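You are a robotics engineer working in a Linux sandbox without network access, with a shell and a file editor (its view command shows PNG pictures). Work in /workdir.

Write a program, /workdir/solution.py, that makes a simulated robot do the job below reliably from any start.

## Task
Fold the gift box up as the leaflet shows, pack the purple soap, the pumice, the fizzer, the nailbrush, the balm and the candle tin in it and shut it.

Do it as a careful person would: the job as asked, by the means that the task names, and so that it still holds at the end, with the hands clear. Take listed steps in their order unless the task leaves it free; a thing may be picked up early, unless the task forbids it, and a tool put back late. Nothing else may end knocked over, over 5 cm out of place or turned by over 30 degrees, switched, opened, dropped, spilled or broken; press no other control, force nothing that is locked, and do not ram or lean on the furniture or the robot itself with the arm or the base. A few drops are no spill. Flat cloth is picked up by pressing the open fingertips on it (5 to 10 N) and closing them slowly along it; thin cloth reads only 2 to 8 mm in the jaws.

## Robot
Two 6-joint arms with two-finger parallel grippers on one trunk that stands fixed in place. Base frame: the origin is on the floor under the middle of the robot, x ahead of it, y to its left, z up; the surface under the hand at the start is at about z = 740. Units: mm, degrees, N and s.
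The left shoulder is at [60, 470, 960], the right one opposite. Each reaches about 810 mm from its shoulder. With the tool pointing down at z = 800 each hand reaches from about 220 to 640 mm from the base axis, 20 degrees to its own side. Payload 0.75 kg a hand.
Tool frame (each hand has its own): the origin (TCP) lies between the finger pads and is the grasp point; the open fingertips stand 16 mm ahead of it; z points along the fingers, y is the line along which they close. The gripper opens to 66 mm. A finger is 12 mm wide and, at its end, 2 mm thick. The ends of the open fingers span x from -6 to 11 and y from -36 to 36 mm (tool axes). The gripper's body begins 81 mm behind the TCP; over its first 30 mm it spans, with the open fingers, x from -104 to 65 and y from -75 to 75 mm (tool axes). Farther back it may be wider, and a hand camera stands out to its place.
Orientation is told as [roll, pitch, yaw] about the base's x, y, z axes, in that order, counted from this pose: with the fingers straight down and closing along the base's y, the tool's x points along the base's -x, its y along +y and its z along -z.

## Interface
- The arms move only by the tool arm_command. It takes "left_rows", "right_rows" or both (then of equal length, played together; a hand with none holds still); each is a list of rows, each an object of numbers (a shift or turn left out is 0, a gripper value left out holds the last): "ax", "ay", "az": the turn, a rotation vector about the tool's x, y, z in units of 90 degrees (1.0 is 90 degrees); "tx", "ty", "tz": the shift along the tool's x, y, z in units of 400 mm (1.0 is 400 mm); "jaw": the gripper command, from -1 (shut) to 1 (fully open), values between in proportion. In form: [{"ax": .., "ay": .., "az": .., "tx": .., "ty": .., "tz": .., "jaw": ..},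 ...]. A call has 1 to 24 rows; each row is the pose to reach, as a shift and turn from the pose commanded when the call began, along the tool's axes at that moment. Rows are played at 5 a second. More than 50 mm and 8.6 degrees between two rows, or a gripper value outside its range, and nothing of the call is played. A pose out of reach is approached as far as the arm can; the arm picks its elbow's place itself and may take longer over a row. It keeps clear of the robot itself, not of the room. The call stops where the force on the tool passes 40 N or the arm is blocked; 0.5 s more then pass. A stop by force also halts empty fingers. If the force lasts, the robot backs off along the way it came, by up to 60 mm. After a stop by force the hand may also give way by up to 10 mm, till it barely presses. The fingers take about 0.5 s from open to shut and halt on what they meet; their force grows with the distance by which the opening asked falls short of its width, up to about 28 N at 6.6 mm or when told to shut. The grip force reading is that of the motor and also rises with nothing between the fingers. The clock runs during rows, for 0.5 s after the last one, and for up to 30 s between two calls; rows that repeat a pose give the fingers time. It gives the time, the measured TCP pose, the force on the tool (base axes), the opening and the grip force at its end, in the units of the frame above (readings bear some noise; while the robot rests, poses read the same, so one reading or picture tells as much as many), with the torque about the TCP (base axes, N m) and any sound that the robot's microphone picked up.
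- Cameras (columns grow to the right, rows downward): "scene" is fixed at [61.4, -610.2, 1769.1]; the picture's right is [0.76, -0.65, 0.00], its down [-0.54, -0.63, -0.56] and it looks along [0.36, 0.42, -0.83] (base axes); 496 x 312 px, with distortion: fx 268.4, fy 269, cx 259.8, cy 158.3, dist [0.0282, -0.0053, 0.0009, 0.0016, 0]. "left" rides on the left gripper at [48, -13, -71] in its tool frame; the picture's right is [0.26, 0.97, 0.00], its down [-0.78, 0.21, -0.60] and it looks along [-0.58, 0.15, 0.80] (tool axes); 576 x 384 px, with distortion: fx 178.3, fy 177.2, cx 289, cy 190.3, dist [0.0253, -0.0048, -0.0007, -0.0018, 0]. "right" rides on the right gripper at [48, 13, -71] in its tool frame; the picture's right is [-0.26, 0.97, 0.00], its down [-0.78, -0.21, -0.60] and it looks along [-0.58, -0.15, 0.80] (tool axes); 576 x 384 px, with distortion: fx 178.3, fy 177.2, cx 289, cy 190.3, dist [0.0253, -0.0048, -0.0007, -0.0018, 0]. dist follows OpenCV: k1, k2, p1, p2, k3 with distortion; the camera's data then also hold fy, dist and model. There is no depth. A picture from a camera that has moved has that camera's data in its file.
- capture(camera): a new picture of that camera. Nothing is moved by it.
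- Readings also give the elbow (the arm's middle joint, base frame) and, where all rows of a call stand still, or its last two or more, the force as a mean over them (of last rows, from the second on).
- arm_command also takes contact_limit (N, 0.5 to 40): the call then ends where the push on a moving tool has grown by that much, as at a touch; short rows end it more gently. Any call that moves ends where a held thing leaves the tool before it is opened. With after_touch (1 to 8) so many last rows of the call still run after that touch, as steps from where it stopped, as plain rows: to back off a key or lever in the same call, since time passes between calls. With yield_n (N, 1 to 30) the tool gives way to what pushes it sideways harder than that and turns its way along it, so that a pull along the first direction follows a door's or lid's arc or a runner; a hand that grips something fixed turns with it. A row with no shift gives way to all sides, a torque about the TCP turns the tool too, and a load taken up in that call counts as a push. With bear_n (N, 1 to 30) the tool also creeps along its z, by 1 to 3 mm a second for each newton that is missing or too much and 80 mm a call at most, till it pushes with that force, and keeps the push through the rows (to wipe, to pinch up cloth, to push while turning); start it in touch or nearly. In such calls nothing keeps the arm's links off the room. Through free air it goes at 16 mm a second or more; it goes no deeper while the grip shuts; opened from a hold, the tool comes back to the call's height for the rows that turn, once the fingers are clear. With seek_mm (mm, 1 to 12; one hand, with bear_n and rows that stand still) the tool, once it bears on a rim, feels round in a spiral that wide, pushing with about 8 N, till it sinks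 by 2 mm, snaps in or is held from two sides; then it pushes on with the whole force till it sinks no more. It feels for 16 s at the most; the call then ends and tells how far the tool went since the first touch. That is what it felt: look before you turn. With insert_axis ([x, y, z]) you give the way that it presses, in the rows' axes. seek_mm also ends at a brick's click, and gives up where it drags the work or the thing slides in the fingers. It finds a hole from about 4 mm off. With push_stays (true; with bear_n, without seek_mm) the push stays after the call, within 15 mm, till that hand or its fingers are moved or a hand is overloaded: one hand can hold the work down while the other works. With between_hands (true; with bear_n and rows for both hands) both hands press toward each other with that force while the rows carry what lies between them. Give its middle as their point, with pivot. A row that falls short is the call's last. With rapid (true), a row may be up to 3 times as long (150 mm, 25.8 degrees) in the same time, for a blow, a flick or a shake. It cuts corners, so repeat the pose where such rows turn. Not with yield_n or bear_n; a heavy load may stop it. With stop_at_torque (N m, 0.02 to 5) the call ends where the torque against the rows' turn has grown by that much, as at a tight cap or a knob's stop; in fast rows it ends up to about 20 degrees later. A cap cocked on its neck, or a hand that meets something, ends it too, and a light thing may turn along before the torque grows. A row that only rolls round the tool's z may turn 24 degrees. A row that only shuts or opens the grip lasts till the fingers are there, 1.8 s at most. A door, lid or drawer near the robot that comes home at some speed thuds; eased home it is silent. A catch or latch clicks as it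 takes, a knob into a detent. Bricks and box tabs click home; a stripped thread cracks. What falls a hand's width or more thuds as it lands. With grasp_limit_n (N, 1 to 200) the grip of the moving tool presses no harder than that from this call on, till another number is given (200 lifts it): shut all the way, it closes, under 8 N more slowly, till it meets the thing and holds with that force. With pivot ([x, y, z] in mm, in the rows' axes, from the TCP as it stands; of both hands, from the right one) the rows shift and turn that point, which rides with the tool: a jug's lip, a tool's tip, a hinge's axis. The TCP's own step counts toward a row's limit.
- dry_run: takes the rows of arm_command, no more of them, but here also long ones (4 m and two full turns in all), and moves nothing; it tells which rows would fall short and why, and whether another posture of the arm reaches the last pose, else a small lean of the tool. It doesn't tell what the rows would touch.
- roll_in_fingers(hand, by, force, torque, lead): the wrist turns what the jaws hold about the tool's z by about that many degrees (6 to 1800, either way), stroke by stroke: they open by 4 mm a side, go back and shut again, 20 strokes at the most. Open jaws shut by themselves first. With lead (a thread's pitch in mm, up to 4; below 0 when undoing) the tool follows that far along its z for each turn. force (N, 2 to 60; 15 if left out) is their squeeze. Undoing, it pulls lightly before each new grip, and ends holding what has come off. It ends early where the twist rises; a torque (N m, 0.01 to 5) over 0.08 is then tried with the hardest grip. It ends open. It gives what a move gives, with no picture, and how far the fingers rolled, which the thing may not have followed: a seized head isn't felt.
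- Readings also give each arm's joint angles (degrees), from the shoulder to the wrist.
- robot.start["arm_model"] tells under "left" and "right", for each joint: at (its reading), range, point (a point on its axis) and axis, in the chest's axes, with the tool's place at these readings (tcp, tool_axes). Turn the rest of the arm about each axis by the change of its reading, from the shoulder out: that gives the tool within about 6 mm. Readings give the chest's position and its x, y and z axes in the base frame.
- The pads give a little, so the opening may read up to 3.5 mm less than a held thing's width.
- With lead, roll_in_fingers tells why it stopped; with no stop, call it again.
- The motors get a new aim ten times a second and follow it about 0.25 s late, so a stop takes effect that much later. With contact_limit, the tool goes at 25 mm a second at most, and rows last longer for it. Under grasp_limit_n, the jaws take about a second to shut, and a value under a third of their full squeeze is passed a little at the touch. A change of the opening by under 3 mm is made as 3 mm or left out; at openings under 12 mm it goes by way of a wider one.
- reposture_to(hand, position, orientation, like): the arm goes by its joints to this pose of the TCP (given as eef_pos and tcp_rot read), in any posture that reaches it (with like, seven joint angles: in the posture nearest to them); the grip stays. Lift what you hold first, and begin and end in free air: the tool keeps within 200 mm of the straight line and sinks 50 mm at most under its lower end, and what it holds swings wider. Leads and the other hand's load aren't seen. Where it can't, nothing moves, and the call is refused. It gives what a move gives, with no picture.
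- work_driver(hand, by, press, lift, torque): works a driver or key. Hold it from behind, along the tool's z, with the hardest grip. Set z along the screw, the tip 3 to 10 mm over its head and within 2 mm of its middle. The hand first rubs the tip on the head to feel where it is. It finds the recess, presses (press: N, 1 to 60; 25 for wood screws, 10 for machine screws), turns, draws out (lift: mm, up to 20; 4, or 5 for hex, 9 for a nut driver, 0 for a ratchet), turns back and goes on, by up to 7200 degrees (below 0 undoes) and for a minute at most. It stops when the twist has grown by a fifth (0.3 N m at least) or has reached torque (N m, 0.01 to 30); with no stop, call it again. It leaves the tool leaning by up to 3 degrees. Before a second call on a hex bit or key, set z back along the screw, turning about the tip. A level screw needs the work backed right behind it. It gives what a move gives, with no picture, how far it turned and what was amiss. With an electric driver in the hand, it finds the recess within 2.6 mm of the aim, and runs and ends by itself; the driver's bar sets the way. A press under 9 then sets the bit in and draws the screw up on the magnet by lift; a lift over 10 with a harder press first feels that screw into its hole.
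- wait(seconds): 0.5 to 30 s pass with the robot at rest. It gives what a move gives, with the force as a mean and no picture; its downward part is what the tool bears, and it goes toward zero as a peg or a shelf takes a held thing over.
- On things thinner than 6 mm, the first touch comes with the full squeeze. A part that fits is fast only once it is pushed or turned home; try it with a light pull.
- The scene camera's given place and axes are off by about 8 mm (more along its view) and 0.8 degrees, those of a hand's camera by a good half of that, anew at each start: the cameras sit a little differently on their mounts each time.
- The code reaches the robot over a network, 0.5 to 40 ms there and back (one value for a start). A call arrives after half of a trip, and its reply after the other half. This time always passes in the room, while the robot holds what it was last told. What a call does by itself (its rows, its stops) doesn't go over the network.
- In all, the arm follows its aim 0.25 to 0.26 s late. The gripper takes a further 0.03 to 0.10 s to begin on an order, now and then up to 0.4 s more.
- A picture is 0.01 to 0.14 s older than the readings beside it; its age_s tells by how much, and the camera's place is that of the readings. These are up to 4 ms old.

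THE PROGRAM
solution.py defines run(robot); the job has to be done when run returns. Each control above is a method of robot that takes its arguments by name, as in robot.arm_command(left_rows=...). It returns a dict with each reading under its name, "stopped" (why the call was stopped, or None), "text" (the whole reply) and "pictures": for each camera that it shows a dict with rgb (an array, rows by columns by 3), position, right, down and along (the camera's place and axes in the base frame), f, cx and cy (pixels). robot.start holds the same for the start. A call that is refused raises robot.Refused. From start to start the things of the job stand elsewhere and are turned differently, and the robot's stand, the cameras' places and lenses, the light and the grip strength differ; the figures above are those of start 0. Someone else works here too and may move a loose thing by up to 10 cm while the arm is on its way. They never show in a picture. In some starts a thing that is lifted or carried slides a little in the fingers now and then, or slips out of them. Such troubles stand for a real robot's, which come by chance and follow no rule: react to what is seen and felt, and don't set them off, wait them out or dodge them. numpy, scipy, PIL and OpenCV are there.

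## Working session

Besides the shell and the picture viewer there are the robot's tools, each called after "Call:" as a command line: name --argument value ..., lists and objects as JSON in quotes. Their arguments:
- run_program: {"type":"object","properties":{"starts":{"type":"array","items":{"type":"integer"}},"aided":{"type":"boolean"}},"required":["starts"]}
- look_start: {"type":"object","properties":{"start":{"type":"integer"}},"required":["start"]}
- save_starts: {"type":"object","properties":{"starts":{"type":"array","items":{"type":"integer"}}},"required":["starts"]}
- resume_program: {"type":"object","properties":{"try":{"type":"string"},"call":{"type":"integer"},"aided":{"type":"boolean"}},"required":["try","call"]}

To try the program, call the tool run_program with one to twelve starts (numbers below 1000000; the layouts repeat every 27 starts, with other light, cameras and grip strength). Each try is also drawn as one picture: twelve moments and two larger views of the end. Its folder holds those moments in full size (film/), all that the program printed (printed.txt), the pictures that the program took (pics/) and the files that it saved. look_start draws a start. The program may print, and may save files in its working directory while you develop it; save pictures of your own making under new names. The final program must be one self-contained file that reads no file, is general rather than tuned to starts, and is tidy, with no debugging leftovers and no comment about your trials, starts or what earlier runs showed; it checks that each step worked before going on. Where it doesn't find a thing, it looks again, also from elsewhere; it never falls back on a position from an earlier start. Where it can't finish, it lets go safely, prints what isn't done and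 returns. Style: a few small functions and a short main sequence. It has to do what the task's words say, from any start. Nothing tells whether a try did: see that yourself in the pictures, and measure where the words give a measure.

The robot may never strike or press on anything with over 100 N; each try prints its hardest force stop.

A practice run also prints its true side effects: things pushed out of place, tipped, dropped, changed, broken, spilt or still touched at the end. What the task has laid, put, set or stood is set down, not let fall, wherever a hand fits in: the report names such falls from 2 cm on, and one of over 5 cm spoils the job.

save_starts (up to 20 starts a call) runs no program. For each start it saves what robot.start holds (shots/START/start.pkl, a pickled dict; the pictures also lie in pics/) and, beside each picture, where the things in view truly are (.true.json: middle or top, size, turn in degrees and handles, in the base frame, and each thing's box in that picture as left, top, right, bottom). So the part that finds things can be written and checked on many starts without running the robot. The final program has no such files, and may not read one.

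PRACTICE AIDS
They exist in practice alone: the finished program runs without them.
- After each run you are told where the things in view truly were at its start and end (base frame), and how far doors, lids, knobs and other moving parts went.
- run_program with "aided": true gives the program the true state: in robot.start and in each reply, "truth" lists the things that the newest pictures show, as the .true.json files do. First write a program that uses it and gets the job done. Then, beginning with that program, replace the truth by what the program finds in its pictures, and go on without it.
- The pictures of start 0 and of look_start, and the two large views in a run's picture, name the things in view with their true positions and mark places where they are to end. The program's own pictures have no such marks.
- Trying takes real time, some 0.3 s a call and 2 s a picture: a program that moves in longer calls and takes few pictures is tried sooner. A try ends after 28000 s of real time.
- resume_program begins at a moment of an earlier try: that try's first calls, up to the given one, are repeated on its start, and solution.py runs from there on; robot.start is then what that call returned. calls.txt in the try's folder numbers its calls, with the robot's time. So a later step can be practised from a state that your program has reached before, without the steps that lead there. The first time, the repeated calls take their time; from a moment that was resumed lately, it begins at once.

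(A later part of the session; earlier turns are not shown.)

View /workdir/v/a.png

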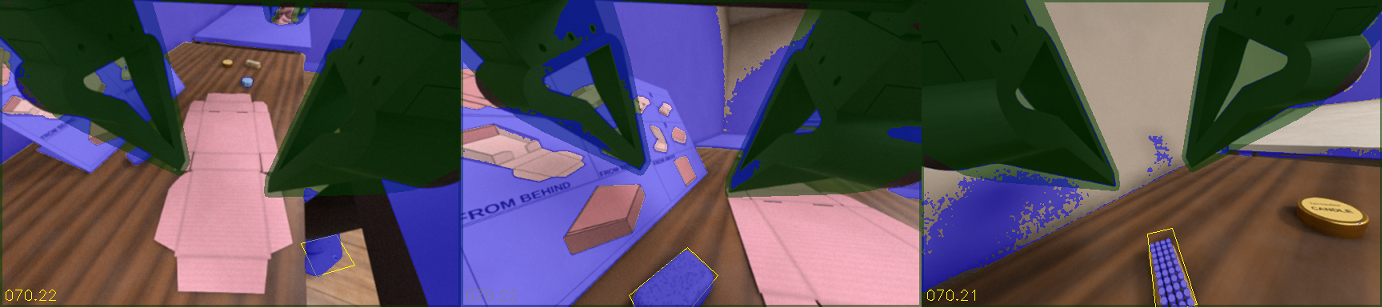

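```bash
cd /workdir; wc -l src/*.py dev.py fake.py; cat src/a_geometry.py src/b_arm.py
```

```text
   79 src/a_geometry.py
  403 src/b_arm.py
   72 src/c_box.py
  375 src/d_sight.py
  103 src/e_look.py
  433 src/f_fold.py
  150 src/g_pack.py
  133 src/h_main.py
  105 dev.py
   68 fake.py
 1921 total
import itertools
import re
from collections import namedtuple

import cv2
import numpy as np
from scipy.spatial import ConvexHull, cKDTree
from scipy.spatial.transform import Rotation

# ---------------------------------------------------------------- geometry

TABLE = 740.0
DOWN = np.diag([-1.0, 1.0, -1.0])
ZERO = np.zeros(3)


def rx(a):
    c, s = np.cos(np.radians(a)), np.sin(np.radians(a))
    return np.array([[1, 0, 0], [0, c, -s], [0, s, c]])


def ry(a):
    c, s = np.cos(np.radians(a)), np.sin(np.radians(a))
    return np.array([[c, 0, s], [0, 1, 0], [-s, 0, c]])


def rz(a):
    c, s = np.cos(np.radians(a)), np.sin(np.radians(a))
    return np.array([[c, -s, 0], [s, c, 0], [0, 0, 1]])


def pose(R=np.eye(3), p=ZERO):
    T = np.eye(4)
    T[:3, :3], T[:3, 3] = R, p
    return T


def on_table(x, y, yaw):
    return pose(rz(yaw), (x, y, TABLE))


def inv(T):
    return pose(T[:3, :3].T, -T[:3, :3].T @ T[:3, 3])


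def tf(T, points):
    return np.asarray(points, float) @ T[:3, :3].T + T[:3, 3]


def twist(x):
    return pose(Rotation.from_rotvec(x[3:6], degrees=True).as_matrix(), x[:3])


def untwist(T):
    return np.r_[T[:3, 3], Rotation.from_matrix(T[:3, :3]).as_rotvec(degrees=True)]


def between(A, B, f):
    return pose((A @ twist(untwist(inv(A) @ B) * f))[:3, :3], A[:3, 3] + (B[:3, 3] - A[:3, 3]) * f)


def raised(T, height):
    return pose(p=(0, 0, height)) @ T


def heading(v):
    return np.degrees(np.arctan2(v[1], v[0]))


def wrapped(angle, period=360):
    return (angle + period / 2) % period - period / 2


def unit(v):
    return v / (np.linalg.norm(v, axis=-1, keepdims=True) + 1e-9)


def down(force):
    return np.array([0, 0, -float(force)])

# ---------------------------------------------------------------- the arms

SIGN = {"left": -1, "right": 1}
OTHER = {"left": "right", "right": "left"}
UPPER_ARM, FOREARM, HAND = np.array([59.55, 0, 300]), 300.0, 199.75
LOW, HIGH = np.array([-173, -102, 22, -173, -103, -173]), np.array([173, 69, 176, 173, 124, 173])
STIFFNESS = np.array([1.1, 4.2, 4.3, 1.0, 3.5, 0.6])        # N m a degree
SAG = np.array([0, 0.14, 0.11, 0.3, 0.3, 0])                # degrees a N m of weight
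PLAY = np.array([0.1, 0.05, 0.2, 0.18, 0.22, 0.12])         # degrees lost to friction
PLAY_LOADED = np.array([0, 0.09, 0.06, 0, 0, 0])            # more of it for each N m
FLEX = np.array([0, 0, 0.3, -0.3, -0.2, 0])                 # degrees a N m that the motors do not see
PARKED = np.array([12, -14, 108])                           # shoulder and elbow, out of the way
OPEN = 66.0


def shoulder(side):
    return np.array([60, -470.0 * SIGN[side], 960])


def chain(side, q):
    """The tool's pose, and a point on each joint's axis with that axis."""
    s, root = SIGN[side], shoulder(side)
    R1 = rz(s * q[0])
    elbow = root + R1 @ ry(q[1]) @ UPPER_ARM
    R3 = R1 @ ry(q[1] + q[2])
    wrist = elbow + R3[:, 2] * FOREARM
    R4 = R3 @ rz(s * q[3])
    R6 = R4 @ ry(q[4]) @ rz(s * q[5])
    axes = [[0, 0, s], R1[:, 1], R1[:, 1], s * R3[:, 2], R4[:, 1], s * R6[:, 2]]
    return pose(R6, wrist + R6[:, 2] * HAND), np.array([root, root, elbow, wrist, wrist, wrist]), np.array(axes)


def fk(side, q):
    return chain(side, q)[0]


def ik(side, T):
    """Joint angles with the elbow up; an arm that is too short comes out stretched."""
    s, w = SIGN[side], T[:3, 3] - T[:3, 2] * HAND - shoulder(side)
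    upper, kink = np.linalg.norm(UPPER_ARM), heading(UPPER_ARM[[2, 0]])
    d = min(np.linalg.norm(w), upper + FOREARM - 1e-6)
    rise = np.degrees(np.arccos((upper ** 2 + d ** 2 - FOREARM ** 2) / (2 * upper * d)))
    q1 = heading([w[2], np.hypot(w[0], w[1])]) - rise - kink
    q2 = 180 + kink - np.degrees(np.arccos((upper ** 2 + FOREARM ** 2 - d ** 2) / (2 * upper * FOREARM)))
    M = (rz(heading(w)) @ ry(q1 + q2)).T @ T[:3, :3]
    q4 = np.degrees(np.arccos(np.clip(M[2, 2], -1, 1)))
    return np.array([s * heading(w), q1, q2, s * heading(M[:2, 2]), q4, s * heading([-M[2, 0], M[2, 1]])])


def gravity(side, q):
    """The torque of the arm's own weight in each joint."""
    T, points, axes = chain(side, q)
    masses = [(2, 0.8, (points[1] + 2 * points[2]) / 3), (3, 0.75, (points[2] + points[3]) / 2),
              (6, 1.0, points[3] + 95 * T[:3, 2] - 15 * T[:3, 0])]
    torque = np.zeros(6)
    for n, mass, centre in masses:
        d = centre - points[:n]
        torque[:n] += mass * 9.81e-3 * (axes[:n, 1] * d[:, 0] - axes[:n, 0] * d[:, 1])
    return torque


def fingertip(finger=0, width=0.0):
    """The end of the +y or -y finger, or the point between the two, in the tool's frame."""
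    return np.array([3.4, finger * (width / 2 + 0.5), 16])


def tool_at(point, R, tip=fingertip()):
    return pose(R, np.asarray(point, float) - R @ tip)


def solid(*corners):
    grids = [np.linspace(a, b, int((b - a) / 14) + 2) for a, b in zip(corners[::2], corners[1::2])]
    return np.array(list(itertools.product(*grids)))


GRIPPER_BODY = np.concatenate([solid(-22, 22, -75, 75, -94, -74), solid(-33, 33, -75, 75, -99, -94),
                               solid(-113, -38, -23, 23, -128, -100), solid(22, 64, -25, 25, -92, -66),
                               solid(-32, 32, -30, 30, -225, -130)[::2]])
FINGER = np.concatenate([solid(-2, 8, 0, 2, 14, 16), solid(-14, 18, 3, 13, -12, -11), solid(-26, 27, 6, 25, -60, -38)])


def hand_points(width):
    finger = FINGER + [0, width / 2, 0]
    return np.concatenate([GRIPPER_BODY, finger, finger * [1, -1, 1]])


class Trouble(Exception):
    """A step could not be carried through."""


class NoRoom(Trouble):
    """No hand can do a step where its object now lies."""


class Arm:
    """One soft arm: what it reads, what it was told, and how that differs from where it is."""

    def __init__(self, side):
        self.side = side
        self.offset, self.flex, self.mount = np.zeros(6), FLEX, np.eye(4)
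        self.way = np.zeros(6)
        self.jaw, self.load = OPEN, np.zeros((0, 3))

    def resting(self):
        """The command that holds the arm where it is: about what the robot puts in force at a stop."""
        return fk(self.side, self.q - SAG * gravity(self.side, self.q))

    def rebase(self):
        self.told, self.adrift = self.resting(), True
        self.aim, self.bias, self.way = self.q, np.zeros(6), np.zeros(6)

    def true_pose(self, q):
        return fk(self.side, q + self.offset + self.flex * gravity(self.side, q))

    def now(self):
        return self.true_pose(self.q)

    def goal(self):
        return self.true_pose(self.aim)

    def lag(self):
        """How far the hand stays above its goal: a few mm mean that it rests on something."""
        return (self.now() - self.goal())[2, 3]

    def joints_for(self, T):
        q = ik(self.side, T)
        return q - self.offset - self.flex * gravity(self.side, q)

    def reaches(self, T):
        q = self.joints_for(T)
        return (q > LOW).all() and (q < HIGH).all()

    def solve(self, T):
        if not self.reaches(T):
            raise Trouble("out of the %s arm's reach" % self.side)
        return self.joints_for(T)

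    def compliance(self, q, tip):
        """How far each joint gives for a force that the tip exerts."""
        T, points, axes = chain(self.side, q)
        return np.cross(axes, (tf(T, tip) - points) / 1e3) / STIFFNESS[:, None]

    def pressing(self, T, force):
        """Where the hand would go, were nothing there, when told to press at this pose."""
        q = ik(self.side, T)
        return fk(self.side, q + self.compliance(q, fingertip()) @ force)

    def line(self, stations, step=12, tip=fingertip()):
        """Rows (joint angles and their lead) along straight lines through poses or (pose, force) pairs."""
        A, lead, rows = self.goal(), self.bias, []
        for station in stations:
            B, force = station if isinstance(station, tuple) else (station, ZERO)
            new_lead = self.compliance(self.solve(B), tip) @ force
            d = untwist(inv(A) @ B)
            n = int(max(np.linalg.norm(d[:3]) / step, np.linalg.norm(d[3:]) / 4, abs(new_lead - lead).max() / 1.2)) + 1
            rows += [np.r_[self.solve(between(A, B, k / n)), lead + (new_lead - lead) * k / n] for k in range(1, n + 1)]
            A, lead = B, new_lead
        return rows

    def swing(self, postures):
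        """Rows that lead by the joints through these postures."""
        rows = []
        for a, b in zip([self.aim] + postures, postures):
            qs = np.linspace(a, b, 40)
            poses = [fk(self.side, q) for q in qs]
            steps = np.array([untwist(inv(A) @ B) for A, B in zip(poses, poses[1:])])
            pace = np.maximum(np.linalg.norm(steps[:, :3], axis=1) / 42, np.linalg.norm(steps[:, 3:], axis=1) / 7.4)
            time = np.r_[0, np.cumsum(pace + 1e-9)]
            for t in np.linspace(0, time[-1], int(time[-1] + 0.99) + 1)[1:]:
                rows.append(np.r_[a + (b - a) * np.interp(t, time, np.linspace(0, 1, 40)), np.zeros(6)])
        return rows

    def command(self):
        weight = gravity(self.side, self.aim)
        return fk(self.side, self.aim + self.bias - SAG * weight + self.way * (PLAY + PLAY_LOADED * abs(weight)))

    def commands(self, rows):
        """The poses to order so that the arm, sagging and sticking as it does, follows the rows."""
        poses, pace = [], 0
        for row in rows:
            change = np.where(abs(row[:6] - self.aim) > 0.01, row[:6] - self.aim, row[6:] - self.bias)
            way = np.where(abs(change) > 0.01, np.sign(change), self.way)
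            turning = (way != self.way)[1:3]
            poses += poses[-1:] * 2 * int((turning & (pace > 0.3)).any())
            self.way, pace = way, abs(change[1:3])
            if turning.any():
                poses.append(self.command())
            self.aim, self.bias = row[:6], row[6:]
            poses.append(self.command())
        return poses or [self.told]


def camera_pose(shot):
    return pose(np.array([shot["right"], shot["down"], shot["along"]]).T, shot["position"])


class Rig:
    """The two arms."""

    def __init__(self, robot):
        self.robot = robot
        self.arms = {side: Arm(side) for side in SIGN}
        self.table, self.ceiling, self.clicks = None, 110, 0
        self.read(robot.start)
        for side, arm in self.arms.items():
            arm.rebase()
            arm.seat = inv(arm.measured) @ camera_pose(robot.start["pictures"][side])

    def read(self, reply):
        for side, arm in self.arms.items():
            R = Rotation.from_euler("xyz", reply[side + "_tcp_rot"], degrees=True).as_matrix() @ DOWN
            arm.measured = pose(R, reply[side + "_eef_pos"])
            q = np.delete(reply[side + "_joint angles"], 2)
            arm.q = q + np.clip(ik(side, arm.measured) - q, -0.2, 0.2)
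            arm.width, arm.squeeze = reply[side + "_width"], reply[side + "_finger_force"]
        self.clicks += sum(heard.count("click") for heard in re.findall("heard:.*", reply.get("text", "")))
        self.reply = reply

    def anchor(self):
        """Rows count from the commanded pose, which no reading tells: so name it outright, in free air."""
        for side, arm in self.arms.items():
            if arm.adrift:
                arm.told, arm.adrift = arm.command(), False
                turn = Rotation.from_matrix(arm.told[:3, :3] @ DOWN).as_euler("xyz", degrees=True)
                self.read(self.robot.reposture_to(hand=side, position=arm.told[:3, 3].tolist(), orientation=turn.tolist(),
                                                  like=np.insert(arm.aim, 2, 0).tolist()))

    def move(self, jaw=None, limit=None, **paths):
        """Play the rows of one arm or of both together; a list of jaw widths is spread over the rows."""
        orders = {side: self.arms[side].commands(rows) for side, rows in paths.items()}
        first, count = 0, max(map(len, orders.values()))
        while first < count:
            call = {"grasp_limit_n": limit} if limit else {}
            for side, poses in orders.items():
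                arm, rows = self.arms[side], []
                widths = np.atleast_1d((jaw or {}).get(side, arm.jaw))
                for k in range(first, min(first + 24, count)):
                    T = poses[min(k, len(poses) - 1)]
                    step = untwist(inv(arm.told) @ T) / np.repeat([400, 90], 3)
                    arm.jaw = float(np.interp(k + 1, np.linspace(0, count, len(widths)), widths))
                    rows.append(dict(zip(("tx", "ty", "tz", "ax", "ay", "az"), step.tolist()), jaw=arm.jaw / 33 - 1))
                arm.told, call[side + "_rows"] = T, rows
            self.read(self.robot.arm_command(**call))
            stop = self.reply["stopped"] or ("a move fell short" if "short" in self.reply["text"] else "")
            slip = re.search(r"row (\d+).*held thing left", stop)
            if stop and not slip:
                for arm in self.arms.values():
                    arm.rebase()
                raise Trouble(stop)
            first += int(slip[1]) if slip else 24
            for side, arm in self.arms.items() if slip else ():
                note("slip", side)
                arm.told, arm.adrift, count = arm.resting(), True, max(count, first + 1)
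                orders.setdefault(side, [arm.command()])

    def follow(self, side, stations, step=12, tip=fingertip(), jaw=None, limit=None):
        self.move(jaw=None if jaw is None else {side: jaw}, limit=limit,
                  **{side: self.arms[side].line(stations, step, tip)})

    def land(self, side, T, tip, press, jaw=None):
        """Come down on the card and press; gives how much higher than thought it lies."""
        self.follow(side, [raised(T, 10), T, (T, down(10))], 12, tip, jaw, limit=200)
        level = np.clip(tf(self.arms[side].now(), tip)[2] - tf(T, tip)[2], -6, 6)
        self.follow(side, [(raised(T, level), down(press)) if press else raised(T, level + 1)], 12, tip)
        return level

    def put_down(self, side):
        """Lower what the hand carries till it rests on something, and let go of it."""
        arm = self.arms[side]
        height, T, arm.load = tf(arm.goal(), arm.load)[:, 2].min() - TABLE, arm.goal(), arm.load[:0]
        for left in np.r_[np.arange(height - 12, 6, -9), 3, -4]:
            self.follow(side, [raised(T, left - height)], 6)
            if arm.lag() > 4:
                break
        note("set", side, left, "short %.1f w %.1f" % (arm.lag(), arm.width))
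        rest = raised(arm.goal(), max(0, arm.lag() - 1))
        self.follow(side, [rest] * 4, jaw=[min(OPEN, arm.width + 9)])
        self.follow(side, [raised(rest, 25)], 8)

    def wait(self, seconds):
        self.read(self.robot.wait(seconds=seconds))

    def rise(self, jaw=None):
        """Lift the hands that are low straight up, side by side, till the fingertips are over the box."""
        lifts = {side: TABLE + self.ceiling - tf(arm.goal(), fingertip())[2] for side, arm in self.arms.items()}
        paths = {}
        for side, arm in self.arms.items():
            T = arm.goal()
            fit = [h for h in np.linspace(0, max(lifts.values()), 6) if arm.reaches(raised(T, h))]
            if lifts[side] > 5 and fit:
                paths[side] = arm.line([raised(T, min(10, max(fit))), raised(T, max(fit))], 35)
        if paths:
            self.move(jaw=jaw, **paths)

    def free(self):
        """After a mishap: put down what is carried, open up, and back each low hand out, the way it points or otherwise."""
        for side, arm in sorted(self.arms.items(), key=lambda item: -item[1].width):
            ways = [lambda T: T @ pose(p=(0, 0, -60)), lambda T: raised(T, 60), lambda T: pose(p=(-20, -50 * SIGN[side], 30)) @ T]
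            for way in ways if arm.goal()[2, 3] < TABLE + self.ceiling + 30 or len(arm.load) else []:
                try:
                    if len(arm.load):
                        self.put_down(side)
                    else:
                        self.follow(side, [raised(arm.goal(), 3)] * 4, jaw=[OPEN if arm.width > 1 else 0])
                    self.follow(side, [way(arm.goal())], 15)
                    break
                except Trouble as trouble:
                    note("free", side, trouble)

    def is_clear(self, paths):
        """Whether two hands can follow these rows without coming lower or nearer to anything than they must."""
        swept = []
        for side, rows in paths.items():
            arm = self.arms[side]
            points = np.array([tf(arm.true_pose(row[:6]), hand_points(OPEN)[::2]) for row in [arm.aim, *rows]])
            room = np.minimum(points[..., 2].min(1) - TABLE - self.ceiling, self.gap(points).min(1) - 40)
            if room.min() < min(0, room[0], room[-1]) - 6:
                return False
            swept.append(points.reshape(-1, 3))
        return np.isinf(cKDTree(swept[0]).query(swept[1], distance_upper_bound=60)[0]).all()

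    def gap(self, points):
        return self.table.gap(points) if self.table else np.full(points.shape[:-1], 100)

    def travel(self, jaw=None, **goals):
        """Bring hands to poses in free air, if need be by way of their own sides; a hand with no goal is parked."""
        self.rise()
        self.anchor()
        ends = {side: arm.solve(goals[side]) if side in goals else np.r_[PARKED, arm.aim[3:]] for side, arm in self.arms.items()}
        if not self.is_clear({side: arm.swing([ends[side]]) for side, arm in self.arms.items()}):
            self.move(**{side: arm.swing([np.r_[PARKED, arm.aim[3:]], np.r_[PARKED, ends[side][3:]]])
                         for side, arm in self.arms.items()})
        self.move(jaw=jaw, limit=200, **{side: arm.swing([ends[side]]) for side, arm in self.arms.items()})


# ---------------------------------------------------------------- choosing postures


def natural_turns(side, point, tilts=(0, 12, 24, 36)):
    """Ways to point the fingers at a spot from above, each with what it costs."""
    az = heading(np.asarray(point) - shoulder(side))
    return [(rz(az + swing) @ ry(-tilt) @ DOWN @ rz(roll), 0.2 * tilt) for tilt in tilts
            for swing in ((-30, 0, 30, 60 * SIGN[side]) if tilt else (0,)) for roll in range(-165, 180, 30)]


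def straddling(az, lean=0, tilt=0, flip=1):
    """Fingers down and closing along that heading; the hand leans that way, and the `flip` finger is behind."""
    return rz(az + 90) @ rx(lean) @ ry(-tilt) @ DOWN @ rz(0 if flip > 0 else 180)


def slack(rig, side, poses, width, floor):
    """About how many mm are left, on a way through poses, to the joints' ends, the robot's body, the leaflet and a floor."""
    arm, room, last = rig.arms[side], 30, None
    for T in poses:
        room = min(room, 603 - np.linalg.norm(T[:3, 3] - T[:3, 2] * HAND - shoulder(side)))
        if room < 0:
            break
        q, hand = ik(side, T) - arm.offset, tf(T, hand_points(width))
        body = hand[:len(GRIPPER_BODY)]
        room = min(room, 3 * (HIGH - q).min(), 3 * (q - LOW)[[3, 5]].min(), 2 * (q[4] - 10),
                   np.maximum(hand[:, 0] - 178, hand[:, 2] - 835).min(), body[:, 2].min() - TABLE - floor,
                   rig.gap(body).min() - 10, 30 if last is None else 170 - abs(q - last).max())
        last = q
    return room


def ranked(rig, side, options):
    """The options (poses, cost, jaw width, floor, result) that the hand can take, the roomiest first."""
    rated = [(slack(rig, side, poses, width, floor), cost, poses, width, result) for poses, cost, width, floor, result in options]
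    return sorted((r for r in rated if r[0] > 3), key=lambda r: r[1] - r[0])


def choose(rig, options):
    """The hand and the result of the roomiest option; `options` lists them for a hand."""
    best = [(r[0] - r[1], side, r[4]) for side in SIGN for r in ranked(rig, side, options(side))[:1]]
    if not best:
        raise NoRoom("no hand gets there")
    note("score", [(round(b[0]), b[1]) for b in best])
    return max(best, key=lambda b: b[0])[1:]


def choose_pair(rig, work, hold):
    """The working hand and the results of one option for each hand that keep well apart."""
    best = (-np.inf, -1)
    for side in SIGN:
        lists = [[(room, cost, np.concatenate([tf(T, hand_points(width)) for T in poses]), result)
                  for room, cost, poses, width, result in ranked(rig, hand, options(hand))]
                 for hand, options in ((side, work), (OTHER[side], hold))]
        for start in lists[0][:12:3] if lists[1] else []:
            picks = [start, None]
            for k in (1, 0, 1):
                room, cost, points, _ = picks[1 - k]
                tree = cKDTree(points)
                gaps = [tree.query(r[2], distance_upper_bound=52)[0].min() - 22 for r in lists[k]]
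                scores = [min(gap, room, r[0]) + 0.3 * (min(gap, 30) + room + r[0]) - cost - r[1] - 99 * (gap < 0)
                          for gap, r in zip(gaps, lists[k])]
                picks[k] = lists[k][int(np.argmax(scores))]
            best = max(best, (max(scores), gaps[int(np.argmax(scores))], side, picks), key=lambda b: b[0])
    if best[1] < 0:
        raise NoRoom("the two hands find no room")
    note("%s gap %.0f room %.0f %.0f" % (best[2], best[1], best[3][0][0], best[3][1][0]))
    return best[2], best[3][0][3], best[3][1][3]
```

```bash
cd /workdir; cat src/c_box.py src/d_sight.py
```

```text
# ---------------------------------------------------------------- the box

# Box frame: x across the blank, y toward the lid, z up; the origin is under the middle of the floor.
# A panel has a parent, the middle of its crease, the heading away from that crease, and its outline when flat.
CARD = 3.0


def both_halves(half):
    return half + [(-x, y) for x, y in half[::-1]]


PANELS = {
    "floor": (None, (0, 0), 0, both_halves([(86.5, -91.5), (86.5, 91.5)])),
    "front": ("floor", (0, -91.5), -90, both_halves([(89, -142.5), (86.5, -91.5)])),
    "rim": ("front", (0, -142.5), -90, both_halves([(84.6, -149.4), (84.6, -142.5)])),
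    "inner": ("rim", (0, -149.4), -90, both_halves(
        [(31, -199.3), (32, -202.3), (65, -202.3), (66, -199.3), (83, -199.3), (84.6, -149.4)])),
    "back": ("floor", (0, 91.5), 90, both_halves([(86.5, 91.5), (88, 142.5)])),
    "lid": ("back", (0, 142.5), 90, both_halves([(82, 142.5), (82, 315.6)])),
    "flap": ("lid", (0, 315.6), 90, both_halves([(77, 315.6), (66, 358)])),
}
for mark, s in (("+", 1), ("-", -1)):
    WING = [(82, 148.5), (100, 155.5), (110, 167), (118, 180), (124.5, 195), (124.5, 293), (82, 310)]
    EAR = [(90, 88.3), (135.7, 88.3), (135.7, 128), (127, 146.3), (90, 146.3)]
    PANELS["side" + mark] = ("floor", (86.5 * s, 0), 90 - 90 * s,
                             [(x * s, y) for x, y in [(86.5, -88.3), (137.7, -88.3), (137.7, 88.3), (86.5, 88.3)]])
    PANELS["wing" + mark] = ("lid", (82 * s, 245), 90 - 90 * s, [(x * s, y) for x, y in WING])
    PANELS["back ear" + mark] = ("side" + mark, (113 * s, 88.3), 90, [(x * s, y) for x, y in EAR])
    PANELS["front ear" + mark] = ("side" + mark, (113 * s, -88.3), -90, [(x * s, -y) for x, y in EAR])


def flat_crease(name):
    """A frame on the crease of the flat blank, with x away from the crease."""
    return pose(rz(PANELS[name][2]), (*PANELS[name][1], CARD / 2))


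def reach_of(name):
    """How far the middle of a panel's edge is from its crease."""
    return tf(inv(flat_crease(name)), [(x, y, 0) for x, y in PANELS[name][3]])[:, 0].max() - 3 * (name == "inner")


class Box:
    """Where the box lies and how far each crease is bent."""

    def __init__(self, place):
        self.place = place
        self.angle = dict.fromkeys(PANELS, 0.0)

    def altered(self, angles=(), place=None):
        other = Box(self.place if place is None else place)
        other.angle = {**self.angle, **dict(angles)}
        return other

    def panel(self, name):
        """Carries a point of the flat blank to where it is now."""
        if name == "floor":
            return self.place
        return self.crease(name) @ pose(ry(-self.angle[name])) @ inv(flat_crease(name))

    def crease(self, name):
        return self.panel(PANELS[name][0]) @ flat_crease(name)

    def corners(self):
        return [tf(self.panel(name), [(x, y, CARD / 2) for x, y in PANELS[name][3]]) for name in PANELS]

    def point(self, x, y, z):
        return tf(self.place, (x, y, z))

    def yaw(self):
        return heading(self.place[:3, 0])


# ---------------------------------------------------------------- seeing

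NAMES = list(PANELS)
HULLS = [ConvexHull(PANELS[name][3]).equations for name in NAMES]
HULLS = np.array([np.resize(hull, (max(map(len, HULLS)), 3)) for hull in HULLS])
FINGER_CORNERS = np.array([(8.4, 0.7, 16.2), (17.4, 21.6, -29.7), (-1.7, 0.3, 15.7), (-24.7, 6.5, -48.8)])
FINGER_HULL = np.array([*FINGER_CORNERS, (18, 5, -35), (22, 26, -35), (24, 27, -43), (18, 34, -56),
                        (18, 36, -70), (18, 5, -70), (-25, 6, -75)])


def lineage(name):
    return [name] + lineage(PANELS[name][0]) if name else []


def outline_points():
    """Points along the panels' outlines: the panel, the place, the way out of it, and whether the card is cut there."""
    rows = []
    for index, name in enumerate(NAMES):
        corners = np.array(PANELS[name][3], float)
        for a, b in zip(corners, np.roll(corners, 1, 0)):
            length, out = np.linalg.norm(b - a), unit(b - a)[::-1] * [1, -1]
            out *= np.sign(out @ (a - corners.mean(0)))
            for point in a + np.outer(np.arange(3, length - 2, 5), unit(b - a)):
                joined = (HULLS @ [*(point + out), 1] < 0).all(1)
                rows.append([index, *point, 0, *out, 0, not np.delete(joined, index).any()])
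    rows = np.array(rows)
    return rows[:, 0].astype(int), rows[:, 1:4], rows[:, 4:7], rows[:, 7] > 0


OUTLINE = outline_points()
CARRIES = np.array([[hinge in lineage(name) for hinge in NAMES[1:]] for name in NAMES])


def crossings(frames, eye, points):
    """How far from the eye toward each point the first card lies, as a share of the way; infinite if there is none."""
    start = np.einsum("nji,nj->ni", frames[:, :3, :3], eye - frames[:, :3, 3])[:, None]
    ways = (points - eye) @ frames[:, :3, :3]
    share = (CARD / 2 - start[..., 2]) / (ways[..., 2] + 1e-9)
    spots = start + share[..., None] * ways
    spots[..., 2] = 1
    return np.where((spots @ HULLS.transpose(0, 2, 1) < 0).all(2) & (share > 0), share, np.inf).min(0)


def sample(image, pixels):
    maps = np.float32(pixels).reshape(len(pixels), -1, 2)
    return cv2.remap(image, maps, None, cv2.INTER_LINEAR, borderMode=cv2.BORDER_REPLICATE).reshape(*pixels.shape[:-1], *image.shape[2:])


def hue_of(rgb):
    return np.log((rgb[..., ::2] + 4) / (rgb[..., 1:2] + 4))


class Picture:
    """A hand camera's picture, with the joint angles that belong to it."""

    def __init__(self, rig, side):
        self.shot = rig.robot.capture(camera=side)["pictures"][side]
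        self.arm = arm = rig.arms[side]
        self.q, self.width = ik(side, camera_pose(self.shot) @ inv(arm.seat)), arm.width
        self.rgb = cv2.GaussianBlur(np.float32(self.shot["rgb"]), (0, 0), 0.7)
        red, green, blue = cv2.split(self.rgb)
        self.pink = np.clip((red + blue - 2 * green) / (green + 60), -0.05, 0.5)
        self.linear_pink = (red + blue - 2 * green) / 200
        self.dark = -np.minimum(red, 130) / 200
        self.clear = np.pad(np.ones(np.subtract(red.shape, 6), np.float32), 3)
        for points in (*self.fingers(FINGER_HULL), tf(arm.now(), arm.load)):
            self.blank_out(points, 9)
        other = rig.arms[OTHER[side]]
        hand, elbow = tf(other.now(), hand_points(other.width)), chain(other.side, other.q)[1][2]
        forearm = np.concatenate([end + solid(-30, 30, -30, 30, -30, 30) for end in (elbow, tf(other.now(), (0, 0, -HAND)))])
        for points in (*np.split(hand, [len(GRIPPER_BODY), len(GRIPPER_BODY) + len(FINGER)]), forearm):
            self.blank_out(points, 13)

    def camera(self):
        return self.arm.true_pose(self.q) @ self.arm.mount @ self.arm.seat

    def fingers(self, points):
        return [tf(self.arm.true_pose(self.q), (points + [0, self.width / 2, 0]) * [1, s, 1]) for s in (1, -1)]

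    def project(self, points):
        """Pixels; whatever is far outside the view or behind it comes to lie just outside the picture."""
        local, shot = tf(inv(self.camera()), points), self.shot
        x, y = np.moveaxis(local[..., :2], -1, 0) / np.maximum(local[..., 2], np.hypot(local[..., 0], local[..., 1]) / 2.4)
        (k1, k2, p1, p2, _), r = shot["dist"], x * x + y * y
        gain = 1 + k1 * r + k2 * r * r
        return np.stack([shot["cx"] + shot["f"] * (x * gain + 2 * p1 * x * y + p2 * (r + 2 * x * x)),
                         shot["cy"] + shot["fy"] * (y * gain + 2 * p2 * x * y + p1 * (r + 2 * y * y))], -1)

    def blank_out(self, points, margin):
        ahead = points[tf(inv(self.camera()), points)[:, 2] > 5]
        if len(ahead) > 2:
            hull = cv2.convexHull(np.int32(self.project(ahead)))
            cv2.fillConvexPoly(self.clear, hull, 0)
            cv2.polylines(self.clear, [hull], True, 0, margin)

    def plan(self, image, grid):
        """An image's values at points of the room, and whether they show."""
        pixels = self.project(grid)
        return sample(image, pixels), sample(self.clear, pixels)

    def likeness(self, hue, tolerance):
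        """1 where the picture is not dark and has this hue; hues count from that of the card."""
        rgb = cv2.GaussianBlur(self.rgb, (0, 0), 0.8)
        away = np.linalg.norm(hue_of(rgb) - self.arm.card_hue - hue, axis=2)
        return np.float32(np.clip((tolerance - away) / 0.04 + 0.5, 0, 1) * (rgb.max(2) > 55))

    def box_edges(self, box):
        """Where pink should end: points, the way along the edge, a step off the pink, weights, and the panels."""
        index, flat, out, cut = OUTLINE
        frames, eye = np.array([box.panel(name) for name in NAMES]), self.camera()[:3, 3]
        R = frames[index, :3, :3]
        middle, out = np.einsum("nij,nj->ni", R, flat + [0, 0, CARD / 2]) + frames[index, :3, 3], np.einsum("nij,nj->ni", R, out)
        keep = (sample(self.clear, self.project(middle)) > 0.9) & (middle[:, 0] > 200)
        index, cut, middle, out, normal = index[keep], cut[keep], middle[keep], out[keep], R[keep, :, 2]
        sight, tangent = unit(eye - middle), np.cross(normal, out)
        facing, banded = (sight * normal).sum(1), (sight * out).sum(1)
        face = normal * np.sign(facing)[:, None] * CARD / 2
        off = unit(np.cross(tangent, sight))
        off *= np.sign((off * out).sum(1))[:, None]
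        distance = np.linalg.norm(eye - middle, axis=1)
        probes = np.concatenate([middle + face, middle - face, middle + 0.7 * off, middle + 5 * off])
        near, far, beside, behind = np.split(crossings(frames, eye, probes), 4)
        seen, alone = near > 1 - 2 / distance, np.isinf(beside) & np.isinf(behind)
        band = cut & seen & ~alone & (behind > 1 + 6 / distance) & (banded * CARD * self.shot["f"] > 1.2 * distance)
        first, second = seen & (abs(facing) > 0.08) & (alone | band), band & (far > 1 - 6 / distance)
        weight = np.where(cut, 1, 0.4) * np.clip(self.shot["f"] / distance * np.sqrt(1 - (sight * tangent).sum(1) ** 2), 0, 1)
        return [np.concatenate([a[first], b[second]]) for a, b in (
            (middle + face, middle - face), (tangent, tangent), (off, -off), (weight, weight), (index, index))]

    def finger_edges(self):
        """Where the dark fingers should end, in the same form."""
        rows = []
        for a, b, c, d in self.fingers(FINGER_CORNERS):
            for start, end, inside, count in ((a, b, d, 12), (c, d, b, 14), (a, c, d, 3)):
                tangent = unit(end - start)
                off = start - inside - tangent * (tangent @ (start - inside))
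                rows += [(start + (end - start) * f, tangent, unit(off), 1, -1) for f in np.linspace(0.15, 0.75, count)]
        return [np.array(column) for column in zip(*rows)]


def step_in(image, pixels, normals, reach):
    """How far along each normal the picture drops most steeply, and by how much."""
    steps = np.arange(-reach - 1.5, reach + 1.6, 0.5)
    profile = sample(image, pixels[:, None] + normals[:, None] * steps[:, None])
    drop, steps = profile[:, :-4] - profile[:, 4:], steps[2:-2]
    best = (drop * (1 - 0.4 * (steps / reach) ** 2))[:, 1:-1].argmax(1) + 1
    a, b, c = (drop[np.arange(len(best)), best + k] for k in (-1, 0, 1))
    return steps[best] + np.clip(0.25 * (a - c) / np.minimum(a - 2 * b + c, -1e-6), -0.5, 0.5), b


class Belief:
    """A Kalman filter over all that pictures tell: each arm's errors, the box's place and its creases.

    An arm has 24 numbers: joint offsets, their change with weight, their scatter from posture to posture, the camera's seat.
    """

    ARM, PLACE, ANGLES = {"left": 0, "right": 24}, 48, 51
    ARM_DOUBT = np.array([1.5, 1, 1, 2.5, 1.5, 2.5, 0.01, 0.1, 0.2, 0.4, 0.5, 0.01,
                          0.12, 0.1, 0.15, 0.3, 0.25, 0.3, 4, 3, 4.5, 0.45, 0.45, 0.45])

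    def __init__(self, rig, box):
        self.rig, self.box = rig, box
        self.x = np.zeros(self.ANGLES + len(NAMES) - 1)
        self.cover = np.diag(np.r_[self.ARM_DOUBT, self.ARM_DOUBT, 25, 25, 5, np.full(len(NAMES) - 1, 0.1)] ** 2)
        self.random = np.random.default_rng(0)

    def apply(self, x):
        self.x = x
        for side, arm in self.rig.arms.items():
            offset, flex, scatter, mount = x[self.ARM[side]:][:24].reshape(4, 6)
            arm.offset, arm.flex = offset + scatter, FLEX + flex
            arm.mount = twist(np.r_[mount[:3] + arm.seat[:3, 3], mount[3:]]) @ pose(p=-arm.seat[:3, 3])
        self.box.place = on_table(*x[self.PLACE:self.ANGLES])
        self.box.angle.update(zip(NAMES[1:], x[self.ANGLES:]))

    def loosen(self, drift, creases):
        """Take over what the box is now thought to be like, with fresh doubt about its place and about these creases."""
        self.x[self.PLACE:] = [*self.box.place[:2, 3], self.box.yaw(), *(self.box.angle[name] for name in NAMES[1:])]
        angles = [creases.get(name, 0.4 * (abs(self.box.angle[name]) > 5)) for name in NAMES[1:]]
        self.cover = self.cover + np.diag(np.r_[np.zeros(self.PLACE), drift, drift, 0.3 * drift, angles] ** 2)

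    def renew_scatter(self, side):
        scatter = self.ARM[side] + np.arange(12, 18)
        self.x[scatter] = self.cover[scatter] = self.cover[:, scatter] = 0
        self.cover[scatter, scatter] = self.ARM_DOUBT[12:18] ** 2

    def is_sure(self, creases):
        doubt = np.sqrt(np.diag(self.cover))
        return doubt[self.PLACE:self.ANGLES].max() < 5 and all(doubt[self.ANGLES + NAMES.index(name) - 1] < 2 for name in creases)

    def linearise(self, picture, points, tangent, off, weight, panel):
        """The edges' pixels and normals, and how the pixels move with each number of the state."""
        def turn(point, axis):
            return np.radians(np.concatenate([np.cross(point, axis), axis], -1))

        arm, eye, screws = picture.arm, picture.camera()[:3, 3], np.zeros((len(self.x), 6))
        tool, pivots, axes = chain(arm.side, picture.q + arm.offset)
        joints, first, tool_axes = turn(pivots, axes), self.ARM[arm.side], tool[:3, :3].T
        screws[first:first + 24] = -np.concatenate([joints, joints * gravity(arm.side, picture.q)[:, None], joints,
                                                    np.c_[tool_axes, np.zeros((3, 3))], turn(eye, tool_axes)])
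        creases = np.array([self.box.crease(name) for name in NAMES[1:]])
        screws[self.PLACE:] = [*np.eye(6)[:2], turn(self.box.place[:3, 3], [0, 0, 1]), *turn(creases[:, :3, 3], -creases[:, :3, 1])]
        moves = np.c_[np.ones((len(points), self.ANGLES)), CARRIES[panel]]
        moves[panel < 0] = np.isin(np.arange(len(self.x)), first + np.arange(18, 24))
        pixels, *shifted = picture.project(points + np.r_[[ZERO], 0.1 * np.eye(3)][:, None])
        slope = np.moveaxis(shifted - pixels, 0, 2) * 10
        normals = unit(np.einsum("nij,nj->ni", slope, tangent))[:, ::-1] * [1, -1]
        normals *= np.sign(np.einsum("ni,nij,nj->n", normals, slope, off))[:, None]
        return pixels, normals, np.concatenate([slope, np.cross(points[:, None], slope)], 2) @ screws.T * moves[:, None]

    def scatter(self, picture, image, edges):
        """Try many states out of what is thought possible, ever closer round the best, and go to the best of all."""
        pixels, normals, slope = self.linearise(picture, *edges)
        root, best = np.linalg.cholesky(self.cover), np.zeros((1, len(self.x)))
        for spread, gap in ((1.3, 14), (0.5, 8), (0.25, 4), (0.1, 2)):
            tried = np.r_[best, np.resize(best, (600, len(self.x))) + spread * self.random.normal(size=(600, len(self.x))) @ root.T]
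            moved = pixels + (tried @ slope.reshape(-1, len(self.x)).T).reshape(len(tried), -1, 2)
            contrast = np.clip(sample(image, moved - gap * normals) - sample(image, moved + gap * normals), -0.25, 0.25)
            best = tried[np.argsort(-contrast @ edges[3])[:12]]
        self.apply(self.x + best[0])

    def settle(self, picture, images, find_edges, prior):
        """Draw the model's edges onto those in the picture; gives the length found and missed, and the new precision."""
        base = np.linalg.inv(self.cover)
        for reach in (9, 5, 3, 2):
            edges = find_edges()
            if len(edges[0]) < 8:
                return 0, 1, base
            pixels, normals, slope = self.linearise(picture, *edges)
            shift, drop = step_in(images[reach < 4], pixels, normals, reach)
            J, change = np.einsum("ni,nik->nk", normals, slope), np.zeros(len(self.x))
            for scale in (0.8, 0.5, 0.35):
                miss = shift - J @ change
                weight = edges[3] * (drop > 0.07) / (1 + (miss / (scale * reach)) ** 2) ** 2 / (1 + reach / 6) ** 2
                precision = base + J.T @ (J * weight[:, None])
                change = np.linalg.solve(precision, J.T @ (weight * shift) - base @ (self.x - prior))
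            self.apply(self.x + change)
        found = edges[3] @ ((drop > 0.07) & (abs(miss) < 1.2))
        return found, edges[3].sum() - found, precision

    def fit(self, picture, guesses=({},), fingers=False):
        """Take a picture in, starting from each of some guesses at the creases; tells whether the box showed as modelled."""
        images = [picture.dark] * 2 if fingers else [picture.pink, picture.linear_pink]
        find_edges = picture.finger_edges if fingers else lambda: picture.box_edges(self.box)
        self.renew_scatter(picture.arm.side)
        prior, results = self.x, []
        for guess in guesses:
            start = prior.copy()
            start[self.ANGLES:] = [guess.get(name, angle) for name, angle in zip(NAMES[1:], prior[self.ANGLES:])]
            for search in (False, True):
                self.apply(start)
                edges = find_edges()
                if search and len(edges[0]) > 8:
                    self.scatter(picture, images[0], edges)
                found, missed, precision = self.settle(picture, images, find_edges, start)
                surprise = (self.x - start) @ np.linalg.solve(self.cover, self.x - start)
                results.append((found - missed - surprise / 2, found, missed, self.x, precision))
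                if missed < 0.1 * found:
                    break
        _, found, missed, x, precision = max(results, key=lambda r: r[0])
        self.last = [(round(r[0]), round(r[1]), round(r[2])) for r in results]
        good, self.baffled = found > max(15, 2 * missed), missed > max(30, found)
        self.apply(x if good else prior)
        if good:
            self.cover = np.linalg.inv((precision + precision.T) / 2)
        return good


def block(length, width, middle=0):
    return np.array([(middle + x * length / 2, y * width / 2, 0) for x, y in ((1, 1), (1, -1), (-1, -1), (-1, 1))])


def disc(width):
    return np.array([rz(a)[:, 0] * width / 2 for a in range(0, 360, 15)])


# A thing to pack: its outline and height; the patches that have about its hue, and how far down its sides that goes.
Item = namedtuple("Item", "outline height patches hue tolerance depth")
ITEMS = {
    "pumice": Item(block(66, 42), 21, [block(65, 41)], (-0.27, -0.10), 0.11, 15),
    "purple soap": Item(block(62, 44), 20, [block(17, 44, -22.5), block(17, 44, 22.5)], (-0.08, 0.32), 0.21, 13),
    "balm": Item(disc(40), 19, [disc(40)], (-0.27, -0.10), 0.11, 3),
    "nailbrush": Item(block(72, 30), 23, [block(66, 26)], (-0.22, -0.28), 0.11, 7),
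    "candle tin": Item(disc(50), 19, [disc(49)], (-0.15, -0.59), 0.13, 3),
    "fizzer": Item(disc(44), 19, [disc(45)], (-0.57, 0.15), 0.19, 13),
}
WOOD = (0.01, -0.34)


def is_round(name):
    return len(ITEMS[name].outline) > 4


def grid(low, high, cell, height=0):
    axes = np.arange(low[0], high[0], float(cell)), np.arange(low[1], high[1], float(cell)), [TABLE + height]
    return np.stack(np.meshgrid(*axes, indexing="ij"), -1)[:, :, 0]


def stencil(shapes, cell, reach):
    """Convex shapes drawn round the middle of a square of a plan's cells."""
    half = int(reach / cell)
    image = np.zeros((2 * half + 1, 2 * half + 1), np.float32)
    for points in shapes:
        cv2.fillConvexPoly(image, cv2.convexHull(np.int32(16 * (half + points[:, 1::-1] / cell))), 1, shift=4)
    return image


def best_match(plan, points, stencils):
    """The best score of the stencils, given by their turn, anywhere on a plan, and that place."""
    best = []
    for yaw, image in stencils.items():
        fits = cv2.filter2D(np.float32(plan), -1, image, borderType=cv2.BORDER_CONSTANT)
        best.append((fits.max(), on_table(*points[np.unravel_index(fits.argmax(), fits.shape)][:2], yaw)))
    return max(best, key=lambda b: b[0])


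def find_box(pictures, box):
    """The place of the box, folded as it is, on a plan of all the pink seen."""
    points, plan = grid((-100, -700), (1000, 700), 5), 0
    for picture in pictures:
        pink, clear = picture.plan(picture.pink, points)
        plan = plan + clear * np.clip((pink - np.percentile(pink[clear > 0.9], 10) - 0.2) * 10, -1, 1)
    shapes = box.altered(place=np.eye(4)).corners()
    return best_match(np.clip(plan, -1, 1), points, {
        yaw: stencil([shape @ rz(-yaw) for shape in shapes], 5, 400) for yaw in range(0, 360, 4)})[1]


def find_item(picture, name, table):
    """How well a thing shows in a picture, up to 1, and its place."""
    item, eye = ITEMS[name], picture.camera()[:3, 3]
    image, yaws, slant = picture.likeness(item.hue, item.tolerance), range(0, 180, 15), ZERO
    points = grid((190, -620), (830, 620), 4, item.height)
    for cell in (4, 1):
        stencils = {}
        for yaw in [0] if is_round(name) else yaws:
            tops = [patch @ rz(-yaw) for patch in item.patches]
            inside = stencil([np.r_[top, top + item.depth * slant] for top in tops], cell, 64)
            ring = cv2.dilate(inside, np.ones((3, 3)), iterations=int(8 / cell)) - inside
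            stencils[yaw] = inside / inside.sum() - 1.6 * ring / ring.sum()
        like, clear = picture.plan(image, points)
        clear *= (np.linalg.norm(points - eye, axis=2) < 1.7 * (eye - points)[..., 2]) & (table.gap(points) > 0)
        score, place = best_match(like * clear + 0.3 * (1 - clear), points, stencils)
        centre, yaw = place[:3, 3] + [0, 0, item.height], heading(place[:3, 0])
        points, yaws = grid(centre - 70, centre + 70, 1, item.height), yaw + np.arange(-21, 22, 3)
        slant = (eye - centre) / (eye - centre)[2]
    return score, place


class Table:
    """A map of where the table is bare, and of how far each spot is from the leaflet: the large thing behind the box."""

    CELL, CORNER = 8, (150, -620)

    def __init__(self, pictures, box):
        points, bare, seen = grid(self.CORNER, (850, 620), self.CELL), 0, 0
        for picture in pictures:
            wood, clear = picture.plan(picture.likeness(WOOD, 0.15), points)
            bare, seen = bare + wood * clear, seen + clear
        self.bare = np.float32(bare > 0.3 * seen)
        covered = np.uint8((self.bare == 0) & (points[..., 0] > 540) & (abs(points[..., 1]) < 480))
        for shape in box.corners():
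            cv2.fillConvexPoly(covered, np.int32(self.cells(shape) + 0.5), 0)
        leaflet = cv2.morphologyEx(covered, cv2.MORPH_OPEN, np.ones((13, 13)))
        self.gaps = np.minimum(cv2.distanceTransform(1 - leaflet, cv2.DIST_L2, 5) * self.CELL, 120)

    def cells(self, points):
        return (points[..., :2] - self.CORNER)[..., ::-1] / self.CELL

    def is_bare(self, point):
        return sample(self.bare, self.cells(point[None]))[0] > 0.5

    def gap(self, points):
        """How near points come to the leaflet, which leans back."""
        return sample(self.gaps, self.cells(points - (points[..., 2:] - TABLE) * [0.3, 0, 0]))
```

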